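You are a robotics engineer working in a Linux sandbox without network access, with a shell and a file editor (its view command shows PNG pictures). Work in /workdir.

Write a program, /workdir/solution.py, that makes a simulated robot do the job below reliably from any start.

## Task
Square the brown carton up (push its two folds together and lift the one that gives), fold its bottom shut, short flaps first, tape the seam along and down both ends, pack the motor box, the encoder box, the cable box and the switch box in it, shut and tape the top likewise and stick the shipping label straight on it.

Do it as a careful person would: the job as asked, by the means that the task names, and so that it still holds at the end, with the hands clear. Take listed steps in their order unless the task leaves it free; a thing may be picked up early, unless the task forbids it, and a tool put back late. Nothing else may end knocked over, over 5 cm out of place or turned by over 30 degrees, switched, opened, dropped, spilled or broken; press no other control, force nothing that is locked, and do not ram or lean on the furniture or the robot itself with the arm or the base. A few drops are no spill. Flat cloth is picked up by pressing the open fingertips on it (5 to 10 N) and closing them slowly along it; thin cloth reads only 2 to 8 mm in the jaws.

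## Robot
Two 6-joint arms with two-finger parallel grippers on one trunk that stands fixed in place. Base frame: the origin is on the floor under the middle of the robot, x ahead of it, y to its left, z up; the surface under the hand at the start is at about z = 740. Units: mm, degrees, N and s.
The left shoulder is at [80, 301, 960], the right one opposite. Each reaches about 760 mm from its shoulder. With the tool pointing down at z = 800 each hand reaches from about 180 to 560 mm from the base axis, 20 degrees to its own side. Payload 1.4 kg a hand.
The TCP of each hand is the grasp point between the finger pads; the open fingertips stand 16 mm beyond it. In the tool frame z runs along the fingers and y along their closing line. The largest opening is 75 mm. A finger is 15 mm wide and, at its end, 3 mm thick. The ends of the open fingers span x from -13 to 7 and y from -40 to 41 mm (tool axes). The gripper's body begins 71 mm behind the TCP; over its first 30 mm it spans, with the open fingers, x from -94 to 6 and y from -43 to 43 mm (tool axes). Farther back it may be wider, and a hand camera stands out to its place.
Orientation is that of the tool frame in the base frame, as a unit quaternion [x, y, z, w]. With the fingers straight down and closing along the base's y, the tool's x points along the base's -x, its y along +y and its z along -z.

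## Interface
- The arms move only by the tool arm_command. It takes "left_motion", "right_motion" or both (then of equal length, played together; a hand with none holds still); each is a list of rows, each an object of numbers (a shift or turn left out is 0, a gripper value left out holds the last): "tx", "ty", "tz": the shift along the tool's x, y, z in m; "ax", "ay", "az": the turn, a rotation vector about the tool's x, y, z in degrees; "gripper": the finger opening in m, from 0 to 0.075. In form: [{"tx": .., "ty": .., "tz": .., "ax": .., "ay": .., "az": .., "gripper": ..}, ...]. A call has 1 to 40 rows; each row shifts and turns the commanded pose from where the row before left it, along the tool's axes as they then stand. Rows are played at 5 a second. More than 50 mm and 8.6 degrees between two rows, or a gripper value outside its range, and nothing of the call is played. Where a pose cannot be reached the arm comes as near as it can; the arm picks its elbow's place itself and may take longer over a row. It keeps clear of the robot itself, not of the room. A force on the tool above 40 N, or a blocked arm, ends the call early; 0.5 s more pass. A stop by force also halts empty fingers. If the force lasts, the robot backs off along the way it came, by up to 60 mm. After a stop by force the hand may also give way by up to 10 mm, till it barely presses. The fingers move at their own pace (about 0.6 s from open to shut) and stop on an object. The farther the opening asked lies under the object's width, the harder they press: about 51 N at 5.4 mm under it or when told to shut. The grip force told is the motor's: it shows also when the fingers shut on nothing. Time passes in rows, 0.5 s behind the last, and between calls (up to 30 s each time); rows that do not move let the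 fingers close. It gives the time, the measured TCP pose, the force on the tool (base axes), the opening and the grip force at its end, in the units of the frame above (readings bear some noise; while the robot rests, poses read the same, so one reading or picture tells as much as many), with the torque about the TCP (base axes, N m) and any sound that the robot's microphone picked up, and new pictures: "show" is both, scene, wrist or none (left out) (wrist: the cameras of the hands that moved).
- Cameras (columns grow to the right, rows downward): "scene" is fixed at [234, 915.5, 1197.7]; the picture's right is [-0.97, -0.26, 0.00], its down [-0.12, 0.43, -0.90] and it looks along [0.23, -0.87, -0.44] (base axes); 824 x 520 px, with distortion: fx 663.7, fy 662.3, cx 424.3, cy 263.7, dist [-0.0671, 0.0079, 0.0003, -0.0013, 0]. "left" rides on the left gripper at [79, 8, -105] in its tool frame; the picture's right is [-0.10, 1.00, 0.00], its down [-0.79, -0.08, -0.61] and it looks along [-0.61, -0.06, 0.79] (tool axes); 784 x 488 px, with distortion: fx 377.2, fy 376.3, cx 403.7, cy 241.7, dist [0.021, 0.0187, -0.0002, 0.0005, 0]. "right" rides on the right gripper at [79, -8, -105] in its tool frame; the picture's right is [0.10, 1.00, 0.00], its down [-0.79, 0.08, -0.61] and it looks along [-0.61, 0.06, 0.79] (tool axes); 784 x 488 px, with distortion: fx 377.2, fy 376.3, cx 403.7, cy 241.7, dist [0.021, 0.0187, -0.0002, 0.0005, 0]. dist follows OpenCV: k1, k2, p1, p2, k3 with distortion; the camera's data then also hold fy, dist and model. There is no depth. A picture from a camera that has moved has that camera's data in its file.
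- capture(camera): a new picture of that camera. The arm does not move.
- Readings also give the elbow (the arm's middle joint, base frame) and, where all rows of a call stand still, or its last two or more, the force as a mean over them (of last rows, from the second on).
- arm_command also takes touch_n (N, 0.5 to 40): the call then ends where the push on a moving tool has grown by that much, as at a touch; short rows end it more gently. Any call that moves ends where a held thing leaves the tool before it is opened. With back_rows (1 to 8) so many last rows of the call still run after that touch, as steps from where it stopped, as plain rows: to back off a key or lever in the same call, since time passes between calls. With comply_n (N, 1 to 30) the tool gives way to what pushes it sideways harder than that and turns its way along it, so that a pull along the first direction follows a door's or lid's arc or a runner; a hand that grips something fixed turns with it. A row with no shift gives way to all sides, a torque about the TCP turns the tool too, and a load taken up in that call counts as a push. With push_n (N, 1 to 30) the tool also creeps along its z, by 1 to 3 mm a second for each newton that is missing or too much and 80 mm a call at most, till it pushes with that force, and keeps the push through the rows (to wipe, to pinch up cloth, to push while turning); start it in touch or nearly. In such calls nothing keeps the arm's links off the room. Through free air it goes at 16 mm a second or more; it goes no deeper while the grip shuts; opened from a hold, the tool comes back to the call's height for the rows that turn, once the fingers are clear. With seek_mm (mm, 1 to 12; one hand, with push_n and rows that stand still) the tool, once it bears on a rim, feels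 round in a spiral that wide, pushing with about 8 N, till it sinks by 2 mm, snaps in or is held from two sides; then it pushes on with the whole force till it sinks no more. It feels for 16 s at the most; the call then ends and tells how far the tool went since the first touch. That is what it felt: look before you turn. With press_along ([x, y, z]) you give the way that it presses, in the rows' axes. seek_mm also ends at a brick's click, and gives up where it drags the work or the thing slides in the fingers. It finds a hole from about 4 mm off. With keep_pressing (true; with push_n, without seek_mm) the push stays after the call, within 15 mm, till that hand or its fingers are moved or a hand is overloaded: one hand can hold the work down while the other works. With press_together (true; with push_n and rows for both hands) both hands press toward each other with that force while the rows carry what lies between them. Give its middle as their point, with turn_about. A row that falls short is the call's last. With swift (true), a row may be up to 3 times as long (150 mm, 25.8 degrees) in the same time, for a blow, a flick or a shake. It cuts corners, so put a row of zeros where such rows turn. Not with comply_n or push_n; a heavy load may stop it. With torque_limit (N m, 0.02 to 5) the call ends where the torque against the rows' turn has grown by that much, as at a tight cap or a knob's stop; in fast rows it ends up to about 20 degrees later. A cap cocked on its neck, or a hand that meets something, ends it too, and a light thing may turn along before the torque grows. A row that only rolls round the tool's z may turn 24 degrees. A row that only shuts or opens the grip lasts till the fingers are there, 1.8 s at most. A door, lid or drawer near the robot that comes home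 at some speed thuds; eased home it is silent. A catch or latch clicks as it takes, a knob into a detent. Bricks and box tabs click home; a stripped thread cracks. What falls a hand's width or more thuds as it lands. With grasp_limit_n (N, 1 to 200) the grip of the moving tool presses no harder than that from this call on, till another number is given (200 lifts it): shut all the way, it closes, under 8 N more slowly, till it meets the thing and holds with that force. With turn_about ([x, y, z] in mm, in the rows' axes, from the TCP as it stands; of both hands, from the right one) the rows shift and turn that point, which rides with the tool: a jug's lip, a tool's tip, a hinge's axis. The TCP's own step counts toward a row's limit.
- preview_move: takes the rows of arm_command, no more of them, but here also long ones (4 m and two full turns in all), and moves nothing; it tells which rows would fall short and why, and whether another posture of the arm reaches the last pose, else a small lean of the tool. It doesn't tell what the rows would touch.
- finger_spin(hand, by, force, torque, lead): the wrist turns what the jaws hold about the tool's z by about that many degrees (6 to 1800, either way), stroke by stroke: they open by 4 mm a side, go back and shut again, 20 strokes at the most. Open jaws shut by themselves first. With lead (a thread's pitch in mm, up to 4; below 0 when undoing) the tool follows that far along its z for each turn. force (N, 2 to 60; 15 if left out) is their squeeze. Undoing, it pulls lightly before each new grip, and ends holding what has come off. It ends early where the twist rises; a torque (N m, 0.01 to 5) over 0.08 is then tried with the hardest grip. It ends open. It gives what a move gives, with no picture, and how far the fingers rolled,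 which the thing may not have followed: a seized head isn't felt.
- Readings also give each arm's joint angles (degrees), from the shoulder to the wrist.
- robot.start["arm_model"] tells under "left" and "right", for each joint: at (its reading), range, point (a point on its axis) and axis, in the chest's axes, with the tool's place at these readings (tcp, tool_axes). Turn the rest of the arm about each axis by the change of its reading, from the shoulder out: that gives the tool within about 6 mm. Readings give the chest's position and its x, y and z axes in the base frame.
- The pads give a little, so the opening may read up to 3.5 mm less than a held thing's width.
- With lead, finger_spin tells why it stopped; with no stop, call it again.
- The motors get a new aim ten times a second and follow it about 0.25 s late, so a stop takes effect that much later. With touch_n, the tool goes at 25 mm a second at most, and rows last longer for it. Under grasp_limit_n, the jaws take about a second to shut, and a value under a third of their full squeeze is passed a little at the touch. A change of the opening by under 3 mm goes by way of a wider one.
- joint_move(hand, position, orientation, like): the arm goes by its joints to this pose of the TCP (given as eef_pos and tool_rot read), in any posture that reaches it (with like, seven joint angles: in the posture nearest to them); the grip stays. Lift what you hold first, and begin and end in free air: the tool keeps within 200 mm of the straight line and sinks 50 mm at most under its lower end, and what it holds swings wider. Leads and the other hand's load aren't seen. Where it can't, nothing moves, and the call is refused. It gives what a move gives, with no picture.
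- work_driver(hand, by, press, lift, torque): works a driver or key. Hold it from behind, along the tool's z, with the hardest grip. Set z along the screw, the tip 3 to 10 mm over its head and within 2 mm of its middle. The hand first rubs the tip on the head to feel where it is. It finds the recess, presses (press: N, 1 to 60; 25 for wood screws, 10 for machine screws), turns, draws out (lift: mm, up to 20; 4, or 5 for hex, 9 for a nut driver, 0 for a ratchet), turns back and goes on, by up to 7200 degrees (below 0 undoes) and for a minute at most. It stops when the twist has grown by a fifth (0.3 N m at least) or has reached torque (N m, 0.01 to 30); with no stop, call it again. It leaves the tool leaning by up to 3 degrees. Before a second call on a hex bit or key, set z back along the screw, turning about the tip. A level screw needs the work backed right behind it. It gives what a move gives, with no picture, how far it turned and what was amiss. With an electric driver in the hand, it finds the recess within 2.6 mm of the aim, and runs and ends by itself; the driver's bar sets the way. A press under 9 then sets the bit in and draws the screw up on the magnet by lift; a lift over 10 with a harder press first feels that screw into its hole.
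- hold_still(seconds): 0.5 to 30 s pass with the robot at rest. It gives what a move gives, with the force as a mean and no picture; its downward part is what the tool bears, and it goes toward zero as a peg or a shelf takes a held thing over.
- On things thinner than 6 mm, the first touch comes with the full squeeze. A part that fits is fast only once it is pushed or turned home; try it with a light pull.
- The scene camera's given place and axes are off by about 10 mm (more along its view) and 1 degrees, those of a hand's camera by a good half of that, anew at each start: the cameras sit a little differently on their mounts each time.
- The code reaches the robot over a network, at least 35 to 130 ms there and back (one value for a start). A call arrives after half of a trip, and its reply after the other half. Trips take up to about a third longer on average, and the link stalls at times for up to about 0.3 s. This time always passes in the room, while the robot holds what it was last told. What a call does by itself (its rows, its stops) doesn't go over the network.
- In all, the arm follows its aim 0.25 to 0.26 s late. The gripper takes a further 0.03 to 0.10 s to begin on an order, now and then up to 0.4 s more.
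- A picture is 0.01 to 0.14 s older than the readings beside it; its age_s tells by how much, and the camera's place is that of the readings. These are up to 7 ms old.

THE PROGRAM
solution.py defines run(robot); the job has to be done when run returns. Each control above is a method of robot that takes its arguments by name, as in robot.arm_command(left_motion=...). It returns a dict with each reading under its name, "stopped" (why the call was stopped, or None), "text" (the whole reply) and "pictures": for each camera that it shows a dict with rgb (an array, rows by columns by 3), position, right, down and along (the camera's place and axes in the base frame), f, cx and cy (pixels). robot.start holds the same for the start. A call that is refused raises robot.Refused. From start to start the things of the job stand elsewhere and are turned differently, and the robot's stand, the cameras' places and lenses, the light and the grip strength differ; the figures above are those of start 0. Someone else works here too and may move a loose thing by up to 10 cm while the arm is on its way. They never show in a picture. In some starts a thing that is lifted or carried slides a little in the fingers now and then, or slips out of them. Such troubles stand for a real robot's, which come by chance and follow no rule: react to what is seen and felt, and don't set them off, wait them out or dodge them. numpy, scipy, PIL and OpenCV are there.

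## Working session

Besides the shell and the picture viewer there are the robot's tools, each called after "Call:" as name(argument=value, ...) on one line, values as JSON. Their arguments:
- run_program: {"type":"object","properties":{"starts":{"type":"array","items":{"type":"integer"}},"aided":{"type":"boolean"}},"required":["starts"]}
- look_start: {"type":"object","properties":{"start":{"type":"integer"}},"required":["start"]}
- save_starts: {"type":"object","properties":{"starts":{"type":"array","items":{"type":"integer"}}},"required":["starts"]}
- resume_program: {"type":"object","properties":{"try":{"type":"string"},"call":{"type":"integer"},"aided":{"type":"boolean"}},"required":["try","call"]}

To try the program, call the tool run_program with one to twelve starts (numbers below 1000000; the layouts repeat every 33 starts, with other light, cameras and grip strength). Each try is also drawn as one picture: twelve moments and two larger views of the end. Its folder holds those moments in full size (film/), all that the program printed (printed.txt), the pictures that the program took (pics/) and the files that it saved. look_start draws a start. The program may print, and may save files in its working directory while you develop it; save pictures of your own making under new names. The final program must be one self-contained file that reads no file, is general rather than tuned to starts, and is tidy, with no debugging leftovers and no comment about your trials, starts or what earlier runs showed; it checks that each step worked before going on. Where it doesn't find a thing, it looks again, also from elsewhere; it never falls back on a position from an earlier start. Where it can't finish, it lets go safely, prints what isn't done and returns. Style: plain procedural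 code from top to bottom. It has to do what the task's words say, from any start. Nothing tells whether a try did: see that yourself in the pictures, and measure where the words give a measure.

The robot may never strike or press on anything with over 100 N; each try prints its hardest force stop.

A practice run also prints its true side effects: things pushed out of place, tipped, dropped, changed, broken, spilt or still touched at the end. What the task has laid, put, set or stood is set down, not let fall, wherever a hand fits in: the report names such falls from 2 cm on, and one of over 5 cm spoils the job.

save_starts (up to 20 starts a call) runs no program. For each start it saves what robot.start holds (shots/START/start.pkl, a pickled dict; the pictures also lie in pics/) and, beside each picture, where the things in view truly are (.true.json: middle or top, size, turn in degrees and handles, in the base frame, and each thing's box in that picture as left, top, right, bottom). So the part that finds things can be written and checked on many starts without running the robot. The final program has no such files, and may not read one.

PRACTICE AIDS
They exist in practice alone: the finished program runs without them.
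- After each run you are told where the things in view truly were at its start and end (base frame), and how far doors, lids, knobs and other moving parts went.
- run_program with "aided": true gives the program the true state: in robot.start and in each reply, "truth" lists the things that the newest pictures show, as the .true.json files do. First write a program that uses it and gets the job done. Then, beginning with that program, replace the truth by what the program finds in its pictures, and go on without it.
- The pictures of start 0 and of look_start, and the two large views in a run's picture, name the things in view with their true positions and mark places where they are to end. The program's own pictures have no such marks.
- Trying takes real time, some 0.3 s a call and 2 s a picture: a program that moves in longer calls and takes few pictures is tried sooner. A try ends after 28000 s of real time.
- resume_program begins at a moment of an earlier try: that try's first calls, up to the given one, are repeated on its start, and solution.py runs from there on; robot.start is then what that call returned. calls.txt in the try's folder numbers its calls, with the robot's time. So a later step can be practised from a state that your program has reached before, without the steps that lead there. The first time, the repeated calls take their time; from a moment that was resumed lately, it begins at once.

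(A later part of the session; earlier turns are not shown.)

```bash
cd /workdir; cat src/tape.py src/job.py
```

```text
# ---------------------------------------------------------------- tape gun
# The gun's own frame has its origin in the middle of the handle, x toward the roller and z up as it lies.

GUN_GRASP = vec(45, 0, -9)
TOOL_IN_GUN = turn(Y, -12) @ np.diag([1.0, -1.0, -1.0])
ROLLER = TOOL_IN_GUN.T @ (vec(235, -33.5, 0) - GUN_GRASP)
GUN_WEIGHT = (4.2 * Z, TOOL_IN_GUN.T @ (vec(110, 5, -3) - GUN_GRASP))
GUN_PARTS = np.array([(x, 0, 0, 18) for x in (-45, -15, 75, 195)] + [(230, -28, z, 18) for z in (-14, 14)]
                     + [(133 + x, 25.5 + y, 0, 32) for x in (-20, 20) for y in (-20, 20)])
GUN_BALLS = [(*TOOL_IN_GUN.T @ (part[:3] - GUN_GRASP), part[3]) for part in GUN_PARTS]
GUN_BLOCKS, ROLL, HANDLE_WIDTH = ("roll", "handle", "roller"), vec(133, 25.5, 0), 21.8


def over_handle(handle, yaw, height):
    """The pose for shifting the gun; it leans as the gun's first place calls for."""
    return handle + 16 * heading(yaw) + height * Z, leaning(yaw, np.interp(state["gun_at_first"][0][0], (250, 430), (-12, 12)))


def lying_gun_pose(handle, yaw, lift=0.0):
    frame = turn(Z, yaw)
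    return handle + (29 + lift) * Z + frame @ GUN_GRASP, frame @ TOOL_IN_GUN


def gun_path(goal, goal_yaw):
    """Places of the gun on its way to another one, turning about its roll."""
    handle, yaw = state["gun"]
    start, end = handle + turn(Z, yaw) @ ROLL, goal + turn(Z, goal_yaw) @ ROLL
    return [(start + t * (end - start) - turn(Z, yaw + t * (goal_yaw - yaw)) @ ROLL, yaw + t * (goal_yaw - yaw)) for t in np.linspace(0, 1, 6)]


def gun_points(handle, yaw):
    return (handle + 29 * Z + GUN_PARTS[:, :3] @ turn(Z, yaw).T)[None]


def gun_is_ready(handle, yaw):
    """Whether the gun, lying so, is out of the carton's way and can be taken up for taping."""
    roll = handle + turn(Z, yaw) @ ROLL
    return (roll[1] < -325 and gaps_to(state["needed"][1:], gun_points(handle, yaw), GUN_PARTS[:, 3]).min() > 0
            and fits("right", [lying_gun_pose(handle, yaw, lift) for lift in (0, 110, 170)], 60, GUN_BLOCKS, -4))


def gun_parking():
    """A place near the gun's own at which it is ready."""
    handle, yaw = state["gun"]
    roll = handle + turn(Z, yaw) @ ROLL
    options = [(abs(angle - 54) + np.hypot(dx, dy) / 3, angle, dx, dy) for angle in range(42, 71, 4)
               for dx in range(-100, 101, 20) for dy in (0, -15, -30, -50, -70)]
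    least = min(room_gaps(gun_points(handle, yaw), GUN_PARTS[:, 3], ("table", *GUN_BLOCKS)).min() - 1, 10)
    for _, angle, dx, dy in sorted(options):
        spot = vec(roll[0] + dx, min(roll[1], -338) + dy, TABLE)
        goal = spot - turn(Z, angle) @ ROLL
        safe = spot[1] > state["table_edge"] + 55 and spot[0] > state["gun_at_first"][0][0] + 25
        if (safe and all(gun_is_ready(goal + 8 * way * Y, angle + 3 * way) for way in (-1, 1))
                and all(room_gaps(gun_points(*place), GUN_PARTS[:, 3], ("table", *GUN_BLOCKS)).min() > least
                        and fits("right", [over_handle(*place, height) for height in (26, 130)], 66, GUN_BLOCKS, -4)
                        for place in gun_path(goal, angle))):
            return goal, angle
    raise Failed("there is no room for the tape gun")


def grasp_gun(hover, near, at_handle):
    swing(right=hover, grips={"right": 64})
    require_still_there(["right"], GUN_RED, "gun red", *state["gun"], "tape gun")
    move(speed=120, right=[near, at_handle])
    state["gun_touched"] = True
    grip(right=0)
    dev_note('gun width', opening("right"))
    state["gun_held"] = abs(opening("right") - HANDLE_WIDTH) < 3
    if not state["gun_held"]:
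        grip(right=64)
        raise Failed("the fingers missed the tape gun's handle")


def shift_gun(goal, goal_yaw):
    """Move and turn the gun as it lies on the table."""
    path = gun_path(goal, goal_yaw)
    grasp_gun(*(over_handle(*path[0], height) for height in (130, 45, 26)))
    try:
        state["load"]["right"] = (4.2 * Z, vec(-100, 0, 0))
        move(speed=110, spin=33, right=[over_handle(*place, 34) for place in path] + [over_handle(*path[-1], 28)])
        note_gun(goal, goal_yaw)
    finally:
        state["load"]["right"], state["gun_held"] = None, False
        move(right=(vec(*aim("right")[0][:2], TABLE + 26), aim("right")[1]))
        grip(right=64)
    move(right=over_handle(*path[-1], 130))


def take_gun():
    grasp_gun(*(lying_gun_pose(*state["gun"], lift) for lift in (110, 20, -2)))
    state["load"]["right"], state["carried"]["right"] = GUN_WEIGHT, GUN_BALLS
    for name in GUN_BLOCKS:
        del state["room"][name]
    move(speed=120, right=lying_gun_pose(*state["gun"], 170))


def holds_gun():
    return state["gun_held"] and opening("right") > HANDLE_WIDTH - 6


def lay_gun_down():
    handle, yaw = state["gun"]
    swing(right=lying_gun_pose(handle, yaw, 170))
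    move(speed=120, right=lying_gun_pose(handle, yaw, 16))
    move(speed=40, right=lying_gun_pose(handle, yaw, -1))
    state["load"]["right"] = None
    move(right=lying_gun_pose(handle, yaw, -2))
    try:
        grip(right=60)
    finally:
        state["carried"]["right"], state["gun_held"] = [], False
        note_gun(handle, yaw)
    move(right=lying_gun_pose(handle, yaw, 110))


def roller_pose(middle, yaw, top, along, height, lean, forward=0.0, down=0.0):
    """The gun upright over the seam, its roller so far along it from the middle and above the top, pushing."""
    t, a = -heading(yaw), np.radians(lean)
    x, y = -np.cos(a) * Z - np.sin(a) * t, np.sin(a) * Z - np.cos(a) * t
    R = np.column_stack([x, y, cross(x, y)]) @ TOOL_IN_GUN
    spot = middle + along * t + (top + height - TABLE) * Z + 0.7 * max(down, 0) * heading(yaw + 90)
    return pressing("right", at(spot, R, ROLLER), forward * t - down * Z, ROLLER)


def lay_tape(middle, yaw, top):
    """Roll one strip up the right wall, along the seam and down the left wall, while the left hand holds the flaps.

    Returns the stretches on which no tape was heard to run off the roll."""
    (u, v), bare = axes_of(yaw), []

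    def roll(*points, speed=50, stretch=None):
        state["heard"] = ""
        move(speed=speed, right=[roller_pose(middle, yaw, top, *point) for point in points])
        if stretch and "rip" not in state["heard"]:
            bare.append(stretch)
        spot = tip("right", ROLLER)
        dev_roll(points[-1], middle, yaw, top)
        return (middle - spot) @ u, spot[2] - top

    def steady(push=0.0, lift=0.0, aside=0.0):
        spot = middle + (top + 2 + lift - TABLE) * Z - 30 * u + (28 + aside) * v
        return pressing("left", at(spot, leaning(-90, 55, -42)), -push * (Z + 0.2 * u))

    swing(right=roller_pose(middle, yaw, top, -185, 40, 0))
    for push in (9.5, 11.5, 13):
        _, height = roll((-170, -62, 0), speed=130)
        wall, _ = roll((-136, -124 - height, 0, push), speed=70)
        _, height = roll((wall, -30, 0, push, -0.5))
        if "rip" in state["heard"]:
            break
        roll((wall - 12, -34, 0), speed=100)
    else:
        raise Failed("the tape does not take hold")
    roll((wall, -39 - height, 0, push, -0.5), stretch="the right end")
    dev('tape_up')
    along, _ = roll((wall - 6, -5, 0), (wall - 6, 22, 2), (wall + 11, 24, 4), speed=80)
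    roll((2 * (wall + 9) - along, 12, 4, 0, 9))
    dev('tape_over')
    roll((-28, 12, 9, 0, 9), speed=60, stretch="the right half of the seam")
    dev('tape_half')
    off = far_flap_pose(middle, yaw, top, 90, along=-60, gap=2)
    move(speed=100, left=[off, shifted(off, 20 * Z - 20 * u)])
    move(left=steady(lift=30, aside=75), grips={"left": 0})
    along, _ = roll((40, 12, 25, 0, 9), (95, 12, 38, 0, 9), speed=70, stretch="the left half of the seam")
    move(left=steady(lift=18))
    move(speed=60, left=steady(20))
    level = roll((95 + wall + 245 - along, 12, 42, 0, 9))[1] - 8
    dev('tape_edge')
    round_edge = ((247, 14), (259, 22), (275, 17), (275, -15))
    _, height = roll(*((wall + along, level + height, 44) for along, height in round_edge), speed=80)
    roll((wall + 270, 2 * level - 32 - height, 47, -8))
    dev('tape_wall')
    roll((wall + 270, level - 65, 46, -8), stretch="the left end")
    dev('tape_end')
    roll((wall + 272, -58, 45), (165, -54, 38), (195, -42, 29), (228, -22, 19), speed=100)
    dev('tape_cut')
    move(left=[steady(), steady(lift=40, aside=40)])
    return bare


# ---------------------------------------------------------------- the job

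TRIES = 6


def station(xs, y, yaw, along, half_width):
    """The first of these places at which the carton, reaching so far along itself, keeps clear of the instruction board."""
    rim = block(np.linspace(*along, 15), np.linspace(-half_width, half_width, 9), (20,))
    x = next((x for x in xs if gaps_to([state["room"]["board", 0]], placed(rim, (x, y, yaw))[None], 0).min() > 12), xs[-1])
    return vec(x, y, TABLE)


def plan_room():
    """Choose where the carton is to lie and stand, and note which part of the table it and the hands need."""
    middle, yaw = state["planned_for"] = state["carton"]
    square = station(np.arange(np.clip(middle[0] - 45, 400, 420), 355, -5), 20, SQUARE_YAW, (-150, 260), 136)
    state.update(square=square, flat=square - 55 * Y)
    for end, x in (("bottom", 405), ("top", 430)):
        state[end] = station(np.arange(x, x - 35, -5), -10, TAPING_YAW, (-124, 124), 89)
    state["needed"] = [(vec(600, -200, 0), 0, 500, 375, 900), (square + vec(25, 135, 0), 0, 65, 140, 900),
                       (state["flat"], SQUARE_YAW, 216, 146, 900), (state["flat"] + 15 * X, SQUARE_YAW, 262, 45, 900)]
    state["needed"] += [(middle + t * (state["flat"] - middle), yaw + t * (SQUARE_YAW - yaw), 205 + 8 * t, 134 + 8 * t, 900)
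                        for t in np.linspace(0, 1, 6)]


def make_gun_ready():
    for _ in range(3):
        find_gun(state["room"]["roll"][0])
        dev_gun()
        if gun_is_ready(*state["gun"]):
            return
        shift_gun(*gun_parking())
    raise Failed("the tape gun does not stay where it is put")


def put_gun_back():
    goal, goal_yaw = state["gun_at_first"]
    for _ in range(3):
        find_gun(state["room"]["roll"][0])
        dev_gun()
        if np.linalg.norm(state["gun"][0] - goal) < 20 and abs(state["gun"][1] - goal_yaw) < 10:
            return
        shift_gun(goal, goal_yaw)
    raise Failed("the tape gun does not stay where it is put")


def make_room():
    """Move the tape gun and the boxes out of the way of the carton."""
    plan_room()
    find_lost_boxes()
    rest("left")
    make_gun_ready()
    rest("right")
    for _ in range(12):
        names = [name for name in BOX_SIZE if in_the_way(name, *state["room"][name][:2])]
        if not names:
            return
        move_a_box(names)
    raise Failed("the boxes are still in the way")


def bring_flat():
    """Drag the flat carton to where both hands can push hard on its folds."""
    for off, turned in ((18, 5), (25, 7), (35, 9)):
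        middle, yaw = carton(*OPENINGS)
        if OPENINGS[state["stage"]] > 10 or np.linalg.norm(middle - state["flat"]) < off and abs(yaw - SQUARE_YAW) < turned:
            return
        if np.linalg.norm(middle - state["planned_for"][0]) > 40:
            make_room()
        drag_flat(middle, yaw, state["flat"])
        note_carton(state["stage"], state["flat"], SQUARE_YAW)
        state["planned_for"] = state["carton"]
    raise Failed("the flat carton does not follow the fingers")


def square_up():
    bring_flat()
    (middle, yaw), angle = state["carton"], OPENINGS[state["stage"]]
    if state["stage"] == "a tube":
        return
    fold = take_folds(middle, yaw, angle)
    if angle < 10:
        crack_open(fold, yaw)
    raise_walls(fold, yaw, angle if angle > 10 else 45)
    note_carton("a tube", vec(*fold[:2], TABLE) + LONG / 2 * heading(yaw), yaw)
    carton(*OPENINGS)
    require(state["stage"] == "a tube", "the carton did not stay square")


def bring_to(station_name, slack=1.0):
    """Slide the carton to a station, held a little under its top."""
    goal, goal_yaw = state[station_name], SQUARE_YAW if station_name == "square" else TAPING_YAW
    off, turned = slack * (vec(25, 6) if station_name == "square" else vec(14, 3.5))
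    height = (UPRIGHT_TOP if state["stage"].endswith("top") else INVERTED_TOP) - 38
    for _ in range(4):
        middle, yaw = carton()
        if np.linalg.norm(middle - goal) < off and abs(yaw - goal_yaw) < turned:
            return
        slide(middle, yaw, goal, goal_yaw, height, *((1.5, 9) if state["packed"] else (0.7, 6)))
        note_carton(state["stage"], goal, goal_yaw)
    raise Failed("the carton does not go where it is pushed")


def turn_over(before, after, below, ahead, grasp):
    carton(before, after)
    if state["stage"] == before:
        bring_to("square", slack=1.45)
        quarter_turn(*state["carton"], below, ahead, grasp)
        note_carton(after, state["square"], SQUARE_YAW)
        carton()


def fold_short(end, top):
    bring_to("square")
    fold_short_flaps(*carton(), top, end == "top")
    note_carton(f"half shut at the {end}", *state["carton"])
    require(not flaps_stand(find_carton(state["stage"]), end, "open", "half shut"), "a short flap sprang back up")


def shut_and_tape(end, top):
    half_shut, shut = f"half shut at the {end}", f"shut at the {end}"
    if state["taped"] != end:
        carton(half_shut, shut)
        if state["jammed"]:
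            fold_short(end, top)
        make_gun_ready()
        bring_to(end)
        fold_long_flaps(*carton(), top, end == "top")
        note_carton(shut, *state["carton"])
        find_carton(shut, sides=["right"])
        take_gun()
        bare = lay_tape(*state["carton"], top)
        require(not bare, "no tape went on " + " and ".join(bare))
        state["taped"] = end
        rest("left")
        lay_gun_down()
    if flaps_stand(find_carton(shut), end, "half shut", "shut"):
        state["taped"] = None
        raise Failed("the tape does not hold the flaps")


def pack(name):
    bring_to("square")
    rest("right")
    find_lost_boxes()
    for _ in range(8):
        if name in state["packed"]:
            return
        taking = best_grasp(name, *state["room"][name][:2], PACKING_GRASPS)
        if taking is None:
            move_a_box([name])
        elif pick_box(name, *taking):
            lower_into_carton(name, taking[1])
            note_carton(state["stage"], *state["carton"])
    raise Failed(f"the {name} cannot be taken up")


JOB = [("finding the things", survey), ("making room", make_room), ("squaring the carton", square_up),
       ("turning its bottom up", turn_over, "a tube", "open at the bottom", 89, 136, (10, 0)),
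       ("folding the short bottom flaps", fold_short, "bottom", INVERTED_TOP),
       ("shutting and taping the bottom", shut_and_tape, "bottom", INVERTED_TOP),
       ("sliding the carton back", bring_to, "square"),
       ("turning it on its side", turn_over, "shut at the bottom", "lying on its side", 136, 89, (0, 0)),
       ("turning it upright", turn_over, "lying on its side", "open at the top", 89, 54, (-24, 8)),
       *((f"packing the {name}", pack, name) for name in BOX_SIZE),
       ("folding the short top flaps", fold_short, "top", UPRIGHT_TOP),
       ("shutting and taping the top", shut_and_tape, "top", UPRIGHT_TOP),
       ("putting the tape gun back", put_gun_back), ("sliding the carton back", bring_to, "square"),
       ("taking the label", take_label), ("laying it on the carton", lay_label), ("pressing it down", press_label),
       ("clearing the hands", rest)]


def let_go():
    """Take the hands out of the way and put down what they hold."""
    state["seen"] = False
    if state["box"] and not holds_box():
        state["box"], state["carried"]["left"], state["lost_at"] = None, [], vec(*tip("left")[:2], TABLE)
    if state["gun_held"] and not holds_gun():
        state["gun_held"], state["carried"]["right"], state["load"]["right"] = False, [], None
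        note_gun(*state["gun"])
    get_clear()
    with suppress(Failed):
        if state["gun_held"]:
            lay_gun_down()
        if state["box"]:
            set_box_down(*state["box"])


def persist(step, *arguments):
    for _ in range(TRIES):
        try:
            step(*arguments)
            return True
        except Exception as trouble:
            print(f"Trouble: {trouble}.")
            let_go()
    return False


def run(robot):
    begin(robot)
    for k, (_, *step) in enumerate(JOB):
        if not persist(*step):
            print("Not done: " + "; ".join(name for name, *_ in JOB[k:]) + ".")
            return
    print("The carton is packed, taped and labelled.")
```

```bash
cd /workdir; cat src/motion.py
```

```text
from contextlib import suppress

import cv2
import numpy as np
from scipy.spatial.transform import Rotation

# ---------------------------------------------------------------- geometry

X, Y, Z = np.eye(3)
DOWN = np.diag([-1.0, 1.0, -1.0])
TABLE = 740.0
SIDES = ("left", "right")
SIGN = {"left": 1.0, "right": -1.0}
OTHER = {"left": "right", "right": "left"}


class Failed(Exception):
    """A step of the job did not work."""


class OutOfReach(Failed):
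    """The robot cut a move short to keep clear of itself."""


def require(condition, trouble):
    if not condition:
        raise Failed(trouble)


def vec(*values):
    return np.array(values, float)


def unit(v):
    return v / np.linalg.norm(v)


def from_rotvec(degrees):
    return cv2.Rodrigues(np.radians(degrees))[0]


def turn(axis, degrees):
    return from_rotvec(axis * degrees)


def rotvec(R):
    return np.degrees(Rotation.from_matrix(R).as_rotvec())


def cross(a, b):
    return vec(a[1] * b[2] - a[2] * b[1], a[2] * b[0] - a[0] * b[2], a[0] * b[1] - a[1] * b[0])


def heading(degrees):
    return vec(np.cos(np.radians(degrees)), np.sin(np.radians(degrees)), 0)


def bearing(v):
    return np.degrees(np.arctan2(v[1], v[0]))


def wrap(degrees, period=360.0):
    return (degrees + period / 2) % period - period / 2


def tool(along, camera_side):
    """Tool orientation with the fingers along one direction and the camera toward another."""
    z = unit(np.asarray(along, float))
    x = unit(camera_side - z * np.dot(camera_side, z))
    return np.column_stack([x, cross(z, x), z])


def leaning(azimuth, tilt, roll=0):
    """Tool orientation with the fingers tilted from straight down toward an azimuth, the camera under them."""
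    return turn(Z, azimuth) @ turn(Y, -tilt) @ DOWN @ turn(Z, roll)


def shifted(pose, shift):
    return pose[0] + shift, pose[1]


def at(point, R, local=(0, 0, 13)):
    """The tool pose that puts a point given in the tool frame on a point of the room."""
    return np.asarray(point, float) - R @ np.asarray(local, float), R


# ---------------------------------------------------------------- arm model

SHOULDER = {"left": vec(60, 300, 960), "right": vec(60, -300, 960)}
UPPER_ARM, FOREARM, FOREARM_BEND, WRIST_LINK, HAND, TCP_OFFSET = 264.0, 252.2, 13.75, 74.0, 166.3, 44.0
FINGERTIP = vec(0, 0, 13)
JOINT_LOW = vec(-148, -88, 16, -88, -88, -118)
JOINT_HIGH = vec(148, 118, 175, 88, 88, 118)
JOINT_STIFFNESS = vec(80, 80, 80, 10, 10, 10)  # N m per radian
JOINT_SAG = vec(0, 0.11, 0.05, 0.55, 0.55, 0)  # degrees per N m that the motors do not read
# An arm's errors: the zeros of its joints, the place of its shoulder, its sag, and its camera's place and turn.
ZEROS, SEAT, SAG, CAMERA_PLACE, CAMERA_TURN = slice(0, 6), slice(6, 9), 9, slice(10, 13), slice(13, 16)

state = {}


def shoulder_of(side):
    return SHOULDER[side] + state["errors"][side][SEAT]


def unread(q, errors):
    """How much farther the joints have turned than their motors read."""
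    upper, fore, slope, yaw = np.radians((q[1], q[1] + q[2] - FOREARM_BEND, q[1] + q[2] + q[3], q[4]))
    wrist = (0.8 + 0.63 * np.cos(yaw)) * np.sin(slope)
    elbow = wrist + 4.45 * np.sin(fore)
    weight = vec(0, elbow + 7.25 * np.sin(upper), elbow, wrist, 0.63 * np.cos(slope) * np.sin(yaw), 0)
    return errors[ZEROS] + (1 + errors[SAG]) * JOINT_SAG * weight


def joints_for(side, p, R):
    """Azimuth, shoulder, elbow, pitch, yaw and roll for a tool pose; the elbow goes under its limit out of reach."""
    w = p - HAND * R[:, 2] - TCP_OFFSET * R[:, 0] - shoulder_of(side)
    azimuth = bearing(w)
    out, across, z = heading(azimuth), heading(azimuth + 90), R[:, 2]
    slope = (np.arctan2(z @ out, z[2]) + np.pi / 4) % (2 * np.pi) - np.pi / 4
    x0 = cross(across, np.sin(slope) * out + np.cos(slope) * Z)
    roll = np.arctan2(R[:, 0] @ cross(z, x0), R[:, 0] @ x0)
    a = w @ out - 20 - WRIST_LINK * np.sin(slope)
    b = w[2] - WRIST_LINK * np.cos(slope)
    c = (a * a + b * b - UPPER_ARM ** 2 - FOREARM ** 2) / (2 * UPPER_ARM * FOREARM)
    bend = np.arccos(np.clip(c, -1, 1))
    shoulder = np.degrees(np.arctan2(a, b) - np.arctan2(FOREARM * np.sin(bend), UPPER_ARM + FOREARM * np.cos(bend)))
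    elbow = np.degrees(bend) + FOREARM_BEND
    return vec(azimuth, shoulder, elbow - 100 * max(c - 1, 0), np.degrees(slope) - shoulder - elbow,
               np.degrees(np.arcsin(np.clip(z @ across, -1, 1))), np.degrees(roll))


def pose_for(side, q):
    def link(angle):
        return np.sin(np.radians(angle)) * heading(q[0]) + np.cos(np.radians(angle)) * Z

    slope = q[1] + q[2] + q[3]
    w = (shoulder_of(side) + 20 * heading(q[0]) + UPPER_ARM * link(q[1])
         + FOREARM * link(q[1] + q[2] - FOREARM_BEND) + WRIST_LINK * link(slope))
    R = turn(Z, q[0]) @ turn(Y, slope) @ turn(X, -q[4]) @ turn(Z, q[5])
    return w + HAND * R[:, 2] + TCP_OFFSET * R[:, 0], R


def margin(side, p, R):
    """Degrees that the tightest joint has left at a tool pose; negative out of reach."""
    q = joints_for(side, p, R) - state["errors"][side][ZEROS]
    return min((q - JOINT_LOW).min(), (JOINT_HIGH - q).min())


def give(side, q, push, local):
    """How far the joints give, in degrees, when a point of the tool pushes with a force."""
    places = [p + R @ local for p, R in (pose_for(side, q + step) for step in np.r_[np.zeros((1, 6)), 0.01 * np.eye(6)])]
    torques = (np.array(places[1:]) - places[0]) @ push / 1000 / np.radians(0.01)
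    return np.degrees(torques / JOINT_STIFFNESS)


def pressing(side, pose, push, local=FINGERTIP):
    """The pose to ask of the soft arm so that it stands at this pose while a point of the tool pushes with a force."""
    check_reach(side, [pose])
    q = joints_for(side, *pose)
    return pose_for(side, q + give(side, q, push, local))


# ---------------------------------------------------------------- motion

def read_pose(side):
    r = state["reading"]
    return np.array(r[side + "_eef_pos"], float), Rotation.from_quat(r[side + "_tool_rot"]).as_matrix()


def read_joints(side):
    a, s = state["reading"][side + "_joint angles"], SIGN[side]
    return vec(-s * a[0], a[1], a[3], a[4], s * (a[5] - 90), -s * a[6])


def measured(side):
    """Where the tool truly is: the motors' readings, corrected by the calibration."""
    q = read_joints(side)
    return pose_for(side, q + unread(q, state["errors"][side]))


def resync(side):
    state["aim"][side], state["sent"][side] = measured(side), read_pose(side)


def opening(side):
    return state["reading"][side + "_gripper_width"]


def force(side):
    r = state["reading"]
    return np.array(r.get(side + "_mean force", r[side + "_wrist_force"]), float)


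def aim(side):
    return state["aim"][side]


def camera_axes(shot):
    return np.column_stack([shot["right"], shot["down"], shot["along"]])


def begin(robot):
    state.update(robot=robot, reading=robot.start, aim={}, sent={}, room={}, mount={}, load=dict.fromkeys(SIDES),
                 errors={side: np.zeros(16) for side in SIDES}, carried={side: [] for side in SIDES},
                 greys={side: [] for side in SIDES}, heard="", size={}, box=None, packed=[], tried=[], jumbled=False, jammed=False,
                 gun_held=False, gun_touched=False, taped=None)
    for side in SIDES:
        resync(side)
        (p, R), shot = pose_for(side, read_joints(side)), robot.start["pictures"][side]
        state["mount"][side] = R.T @ (shot["position"] - p), R.T @ camera_axes(shot)


def between(a, b, t):
    return a[0] + t * (b[0] - a[0]), a[1] @ from_rotvec(t * rotvec(a[1].T @ b[1]))


def check_reach(side, poses):
    for p, R in poses:
        require(margin(side, p, R) > -6, f"the {side} hand cannot reach {np.round(p)}")


def command_for(side, pose):
    """What to ask of the motors for a true tool pose, given the load in the hand and the calibration."""
    q, errors = joints_for(side, *pose), state["errors"][side]
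    if state["load"][side]:
        q = q + give(side, q, *state["load"][side])
    return shifted(pose_for(side, np.clip(q - unread(q, errors), JOINT_LOW, JOINT_HIGH)), -errors[SEAT])


def step_between(a, b):
    return np.r_[a[1].T @ (b[0] - a[0]) / 1000, rotvec(a[1].T @ b[1])]


def order(control, **arguments):
    """Work a control of the robot; returns why it fell short, or None."""
    try:
        reply = state["reading"] = control(**arguments)
    except state["robot"].Refused as why:
        return Failed(f"a move was refused: {why}")
    state["heard"] += reply.get("heard") or ""
    if reply["stopped"]:
        return Failed(f"a move was stopped: {reply['stopped']}")
    return OutOfReach("an arm could not go where it was sent") if "out of reach" in reply["text"] else None


def play(paths, grips=None, grip_at=0.0, **options):
    """Play one pose per row for each hand in paths."""
    for side, path in paths.items():
        check_reach(side, path)
    rows = {side: [] for side in paths}
    for poses in zip(*paths.values()):
        legs = {side: (state["sent"][side], command_for(side, pose)) for side, pose in zip(paths, poses)}
        steps = [step_between(*leg) for leg in legs.values()]
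        parts = 1 + int(max(max(np.linalg.norm(s[:3]) / 0.0495, np.linalg.norm(s[3:]) / 8.5) for s in steps))
        for (side, (a, b)), pose in zip(legs.items(), poses):
            for k in range(parts):
                step = step_between(between(a, b, k / parts), between(a, b, (k + 1) / parts))
                rows[side].append(dict(zip(("tx", "ty", "tz", "ax", "ay", "az"), map(float, step))))
            state["aim"][side], state["sent"][side] = pose, b
    for side, width in (grips or {}).items():
        rows[side][int(grip_at * len(rows[side]))]["gripper"] = float(np.clip(width, 0, 75)) / 1000
    for first in range(0, len(rows[side]), 40):
        motions = {side + "_motion": rows[side][first:first + 40] for side in rows}
        trouble = order(state["robot"].arm_command, **motions, **options)
        if trouble:
            for side in paths:
                resync(side)
            raise trouble


def move(speed=200, spin=39, grips=None, **arguments):
    """Move hands in straight lines through their waypoints, in step; speed in mm/s, spin in degrees/s."""
    ways = {side: arguments.pop(side) for side in SIDES if side in arguments}
    ways = {side: [aim(side)] + (way if isinstance(way, list) else [way]) for side, way in ways.items()}
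    paths = {side: [] for side in ways}
    for k in range(1, max(map(len, ways.values()))):
        legs = {side: (way[min(k - 1, len(way) - 1)], way[min(k, len(way) - 1)]) for side, way in ways.items()}
        seconds = max(max(np.linalg.norm(b[0] - a[0]) / speed, np.linalg.norm(rotvec(a[1].T @ b[1])) / spin)
                      for a, b in legs.values())
        count = max(1, int(np.ceil(seconds * 5)))
        for side, (a, b) in legs.items():
            paths[side] += [between(a, b, (i + 1) / count) for i in range(count)]
    play(paths, grips, **arguments)


def grip(rows=1, **widths):
    options = {key: widths.pop(key) for key in list(widths) if key not in SIDES}
    play({side: [aim(side)] * rows for side in widths}, widths, **options)


def both(poses):
    """Waypoints for move, from a list of poses by hand."""
    return {side: [pose[side] for pose in poses] for side in poses[0]}


def wait(seconds):
    order(state["robot"].hold_still, seconds=seconds)


def tip(side, local=FINGERTIP):
    p, R = measured(side)
    return p + R @ local


def picture(camera):
    return state["robot"].capture(camera=camera)["pictures"][camera]


# ---------------------------------------------------------------- free paths
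# Arms, hands and what they carry are sets of balls (x, y, z, radius); the things in the room are upright blocks.

FINGER_BALLS = [(-4, 0, 6, 10), (-3, 3, -12, 11), (-26, 3, -14, 11), (-4, 6, -32, 13), (-26, 6, -32, 13), (-46, 6, -34, 12),
                (-6, 8, -54, 15), (-36, 8, -54, 15), (-64, 8, -55, 14)]
HAND_BALLS = ([(x, y, -86, 21) for x in (-10, -44, -78) for y in (-27, 0, 27)] + [(-44, 0, z, 33) for z in (-120, -150, -180)]
              + [(84, 0, -112, 28), (50, 0, -120, 11), (20, 0, -127, 11)])
REST = {"left": (vec(290, 330, 1040), leaning(-25, 25)), "right": (vec(290, -330, 1040), leaning(25, 25))}
FIXTURES = {"table": (vec(500, 0, 0), 0, 600, 900, TABLE), "platform": (vec(0, 0, 0), 0, 166, 430, 875),
            **{side + " shoulder": (SHOULDER[side], 0, 52, 52, 1000) for side in SIDES}}


def body(side, joints, widths):
    """The balls of one arm for each row of joint angles and finger openings."""
    a = np.radians(joints)
    slope = a[:, 1] + a[:, 2] + a[:, 3]

    def link(angle):
        return np.column_stack([np.sin(angle) * np.cos(a[:, 0]), np.sin(angle) * np.sin(a[:, 0]), np.cos(angle)])

    shoulder = shoulder_of(side) + 20 * link(np.full(len(a), np.pi / 2))
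    elbow = shoulder + UPPER_ARM * link(a[:, 1])
    bend = elbow + FOREARM * link(a[:, 1] + a[:, 2] - np.radians(FOREARM_BEND))
    wrist = bend + WRIST_LINK * link(slope)
    links = ([shoulder + t * (elbow - shoulder) for t in (0.5, 0.75, 1)]
             + [bend - back * link(a[:, 1] + a[:, 2]) for back in range(0, 246, 35)]
             + [(bend + wrist) / 2] + [wrist + out * link(slope - np.pi / 2) for out in (0, 25, 50, 72)])
    R = (Rotation.from_euler("ZYX", np.column_stack([a[:, 0], slope, -a[:, 4]])) * Rotation.from_rotvec(a[:, 5:] * Z)).as_matrix()
    hand = np.array([(x, s * y, z, r) for x, y, z, r in FINGER_BALLS for s in (1, -1)] + HAND_BALLS + state["carried"][side], float)
    spread = np.r_[np.tile((0.5, -0.5), len(FINGER_BALLS)), np.zeros(len(hand) - 2 * len(FINGER_BALLS))]
    local = hand[:, :3] + vec(TCP_OFFSET, 0, HAND) + np.outer(widths, spread)[..., None] * Y
    placed = wrist[:, None] + local @ R.transpose(0, 2, 1)
    return np.concatenate([placed, np.stack(links, 1)], 1), np.r_[hand[:, 3], [38] * 12, [33] * 4]


def gaps_to(blocks, points, radii):
    """For each row of balls, how far it stays from each block (middle, yaw, half length, half width, top)."""
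    gaps = []
    for middle, yaw, half_length, half_width, top in blocks:
        d = points - middle
        over = np.stack([abs(d @ heading(yaw)) - half_length, abs(d @ heading(yaw + 90)) - half_width, points[..., 2] - top])
        gaps.append((np.linalg.norm(np.maximum(over, 0), axis=0) + np.minimum(over.max(0), 0) - radii).min(1))
    return np.column_stack(gaps)


def room_gaps(points, radii, ignore=()):
    return gaps_to([block for name, block in {**FIXTURES, **state["room"]}.items() if name not in ignore], points, radii)


def fits(side, poses, width, ignore=(), gap=-2.0):
    """Whether a hand reaches all these poses without touching anything but the things named."""
    if any(margin(side, *pose) < 2 for pose in poses):
        return False
    joints = np.array([joints_for(side, *pose) for pose in poses])
    return room_gaps(*body(side, joints, np.full(len(poses), width)), ignore).min() > gap


def gaps_along(joints, widths, moving):
    bodies = {side: body(side, joints[side], widths[side]) for side in SIDES}
    (a, ra), (b, rb) = bodies.values()
    squares = (a * a).sum(2)[:, :, None] + (b * b).sum(2)[:, None] - 2 * a @ b.transpose(0, 2, 1)
    between_arms = (np.sqrt(np.maximum(squares, 0)) - ra[:, None] - rb).min((1, 2))
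    return np.column_stack([between_arms] + [room_gaps(*bodies[side]) for side in moving])


def free_path(ends, widths, moving, clearance=24.0):
    """Joint angles from start to goal for both arms, bent by a random search till they clear the room and each other."""
    t = np.linspace(0, 1, 41)
    waves = np.sin(np.pi * np.outer(t, (1, 2, 3)))

    def path(bends):
        joints = {side: a + np.outer(t, b - a) for side, (a, b) in ends.items()}
        for side, bend in zip(moving, bends):
            low, high = JOINT_LOW + state["errors"][side][ZEROS] + 1, JOINT_HIGH + state["errors"][side][ZEROS] - 1
            joints[side] = np.clip(joints[side] + waves @ bend, np.minimum(low, joints[side]), np.maximum(high, joints[side]))
        return joints

    bends = np.zeros((len(moving), 3, 6))
    gaps = gaps_along(path(bends), widths, moving)
    needed = np.minimum(clearance, np.minimum(gaps[0] - 2 + 60 * t[:, None], gaps[-1] - 2 + 60 * (1 - t[:, None])))

    def judge(bends):
        joints = path(bends)
        lack = np.maximum(needed - gaps_along(joints, widths, moving), 0)
        return lack.sum() + 0.03 * sum(np.linalg.norm(np.diff(joints[side], axis=0), axis=1).sum() for side in moving), lack.max()

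    (best, lack), random, spare = judge(bends), np.random.default_rng(0), 0
    for _ in range(2500):
        if lack < 1 and spare <= 0:
            break
        trial = bends * random.choice((1, 1, 0.9)) + (random.normal(size=bends.shape) * random.choice((2, 6, 18))
                                                      * (random.random(bends.shape) < 0.3) / vec(1, 2, 3)[:, None])
        spare = 80 if lack >= 1 else spare - 1
        cost, trial_lack = judge(trial)
        if cost < best:
            bends, best, lack = trial, cost, trial_lack
    require(lack < clearance - 4, "no free path for the arms")
    return path(bends)


def swing(grips=None, **goals):
    """Move hands to their goals on a path that keeps clear of everything."""
    for side, goal in goals.items():
        check_reach(side, [goal])
    starts = {side: joints_for(side, *(aim(side) if side in goals else measured(side))) for side in SIDES}
    ends = {side: (starts[side], joints_for(side, *goals[side]) if side in goals else starts[side]) for side in SIDES}
    widths = {side: (opening(side), (grips or {}).get(side, opening(side))) for side in SIDES}
    widths = {side: np.repeat((a, max(a, b), b), (12, 25, 4)) for side, (a, b) in widths.items()}
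    joints = free_path(ends, widths, list(goals))
    ways = {side: [aim(side)] + [pose_for(side, q) for q in joints[side][1:-1]] + [goals[side]] for side in goals}
    rows = [0]
    for k in range(1, 40):
        steps = [step_between(way[rows[-1]], way[k + 1]) for way in ways.values()]
        turned = max(abs(joints[side][k + 1] - joints[side][rows[-1]]).max() for side in ways)
        if turned > 11 or any(np.linalg.norm(s[:3]) > 0.046 or np.linalg.norm(s[3:]) > 8 for s in steps):
            rows.append(k)
    play({side: [way[k] for k in rows[1:] + [40]] for side, way in ways.items()}, grips, grip_at=0.35)


def rest(*sides):
    swing(**{side: REST[side] for side in sides or SIDES})


def settle(side):
    """The pose that the motors aim at drifts, and after a stop it is known only roughly; name it to them anew."""
    p, R = state["sent"][side]
    order(state["robot"].joint_move, hand=side, position=p.tolist(), orientation=Rotation.from_matrix(R).as_quat().tolist(),
          like=state["reading"][side + "_joint angles"])


def get_clear():
    """Draw both hands back and up from whatever they may touch."""
    state["aim"] = {side: measured(side) for side in SIDES}
    for back, up in ((25, 10), (25, 45), (0, 60)):
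        poses = {side: (p - back * (not state["carried"][side]) * R[:, 2] + up * Z, R) for side, (p, R) in state["aim"].items()}
        poses = {side: pose if pose[0][2] < 1080 and margin(side, *pose) > 0 else aim(side) for side, pose in poses.items()}
        with suppress(Failed):
            move(speed=120, **poses)
    for side in SIDES:
        with suppress(Failed):
            rest(side)
            settle(side)
```

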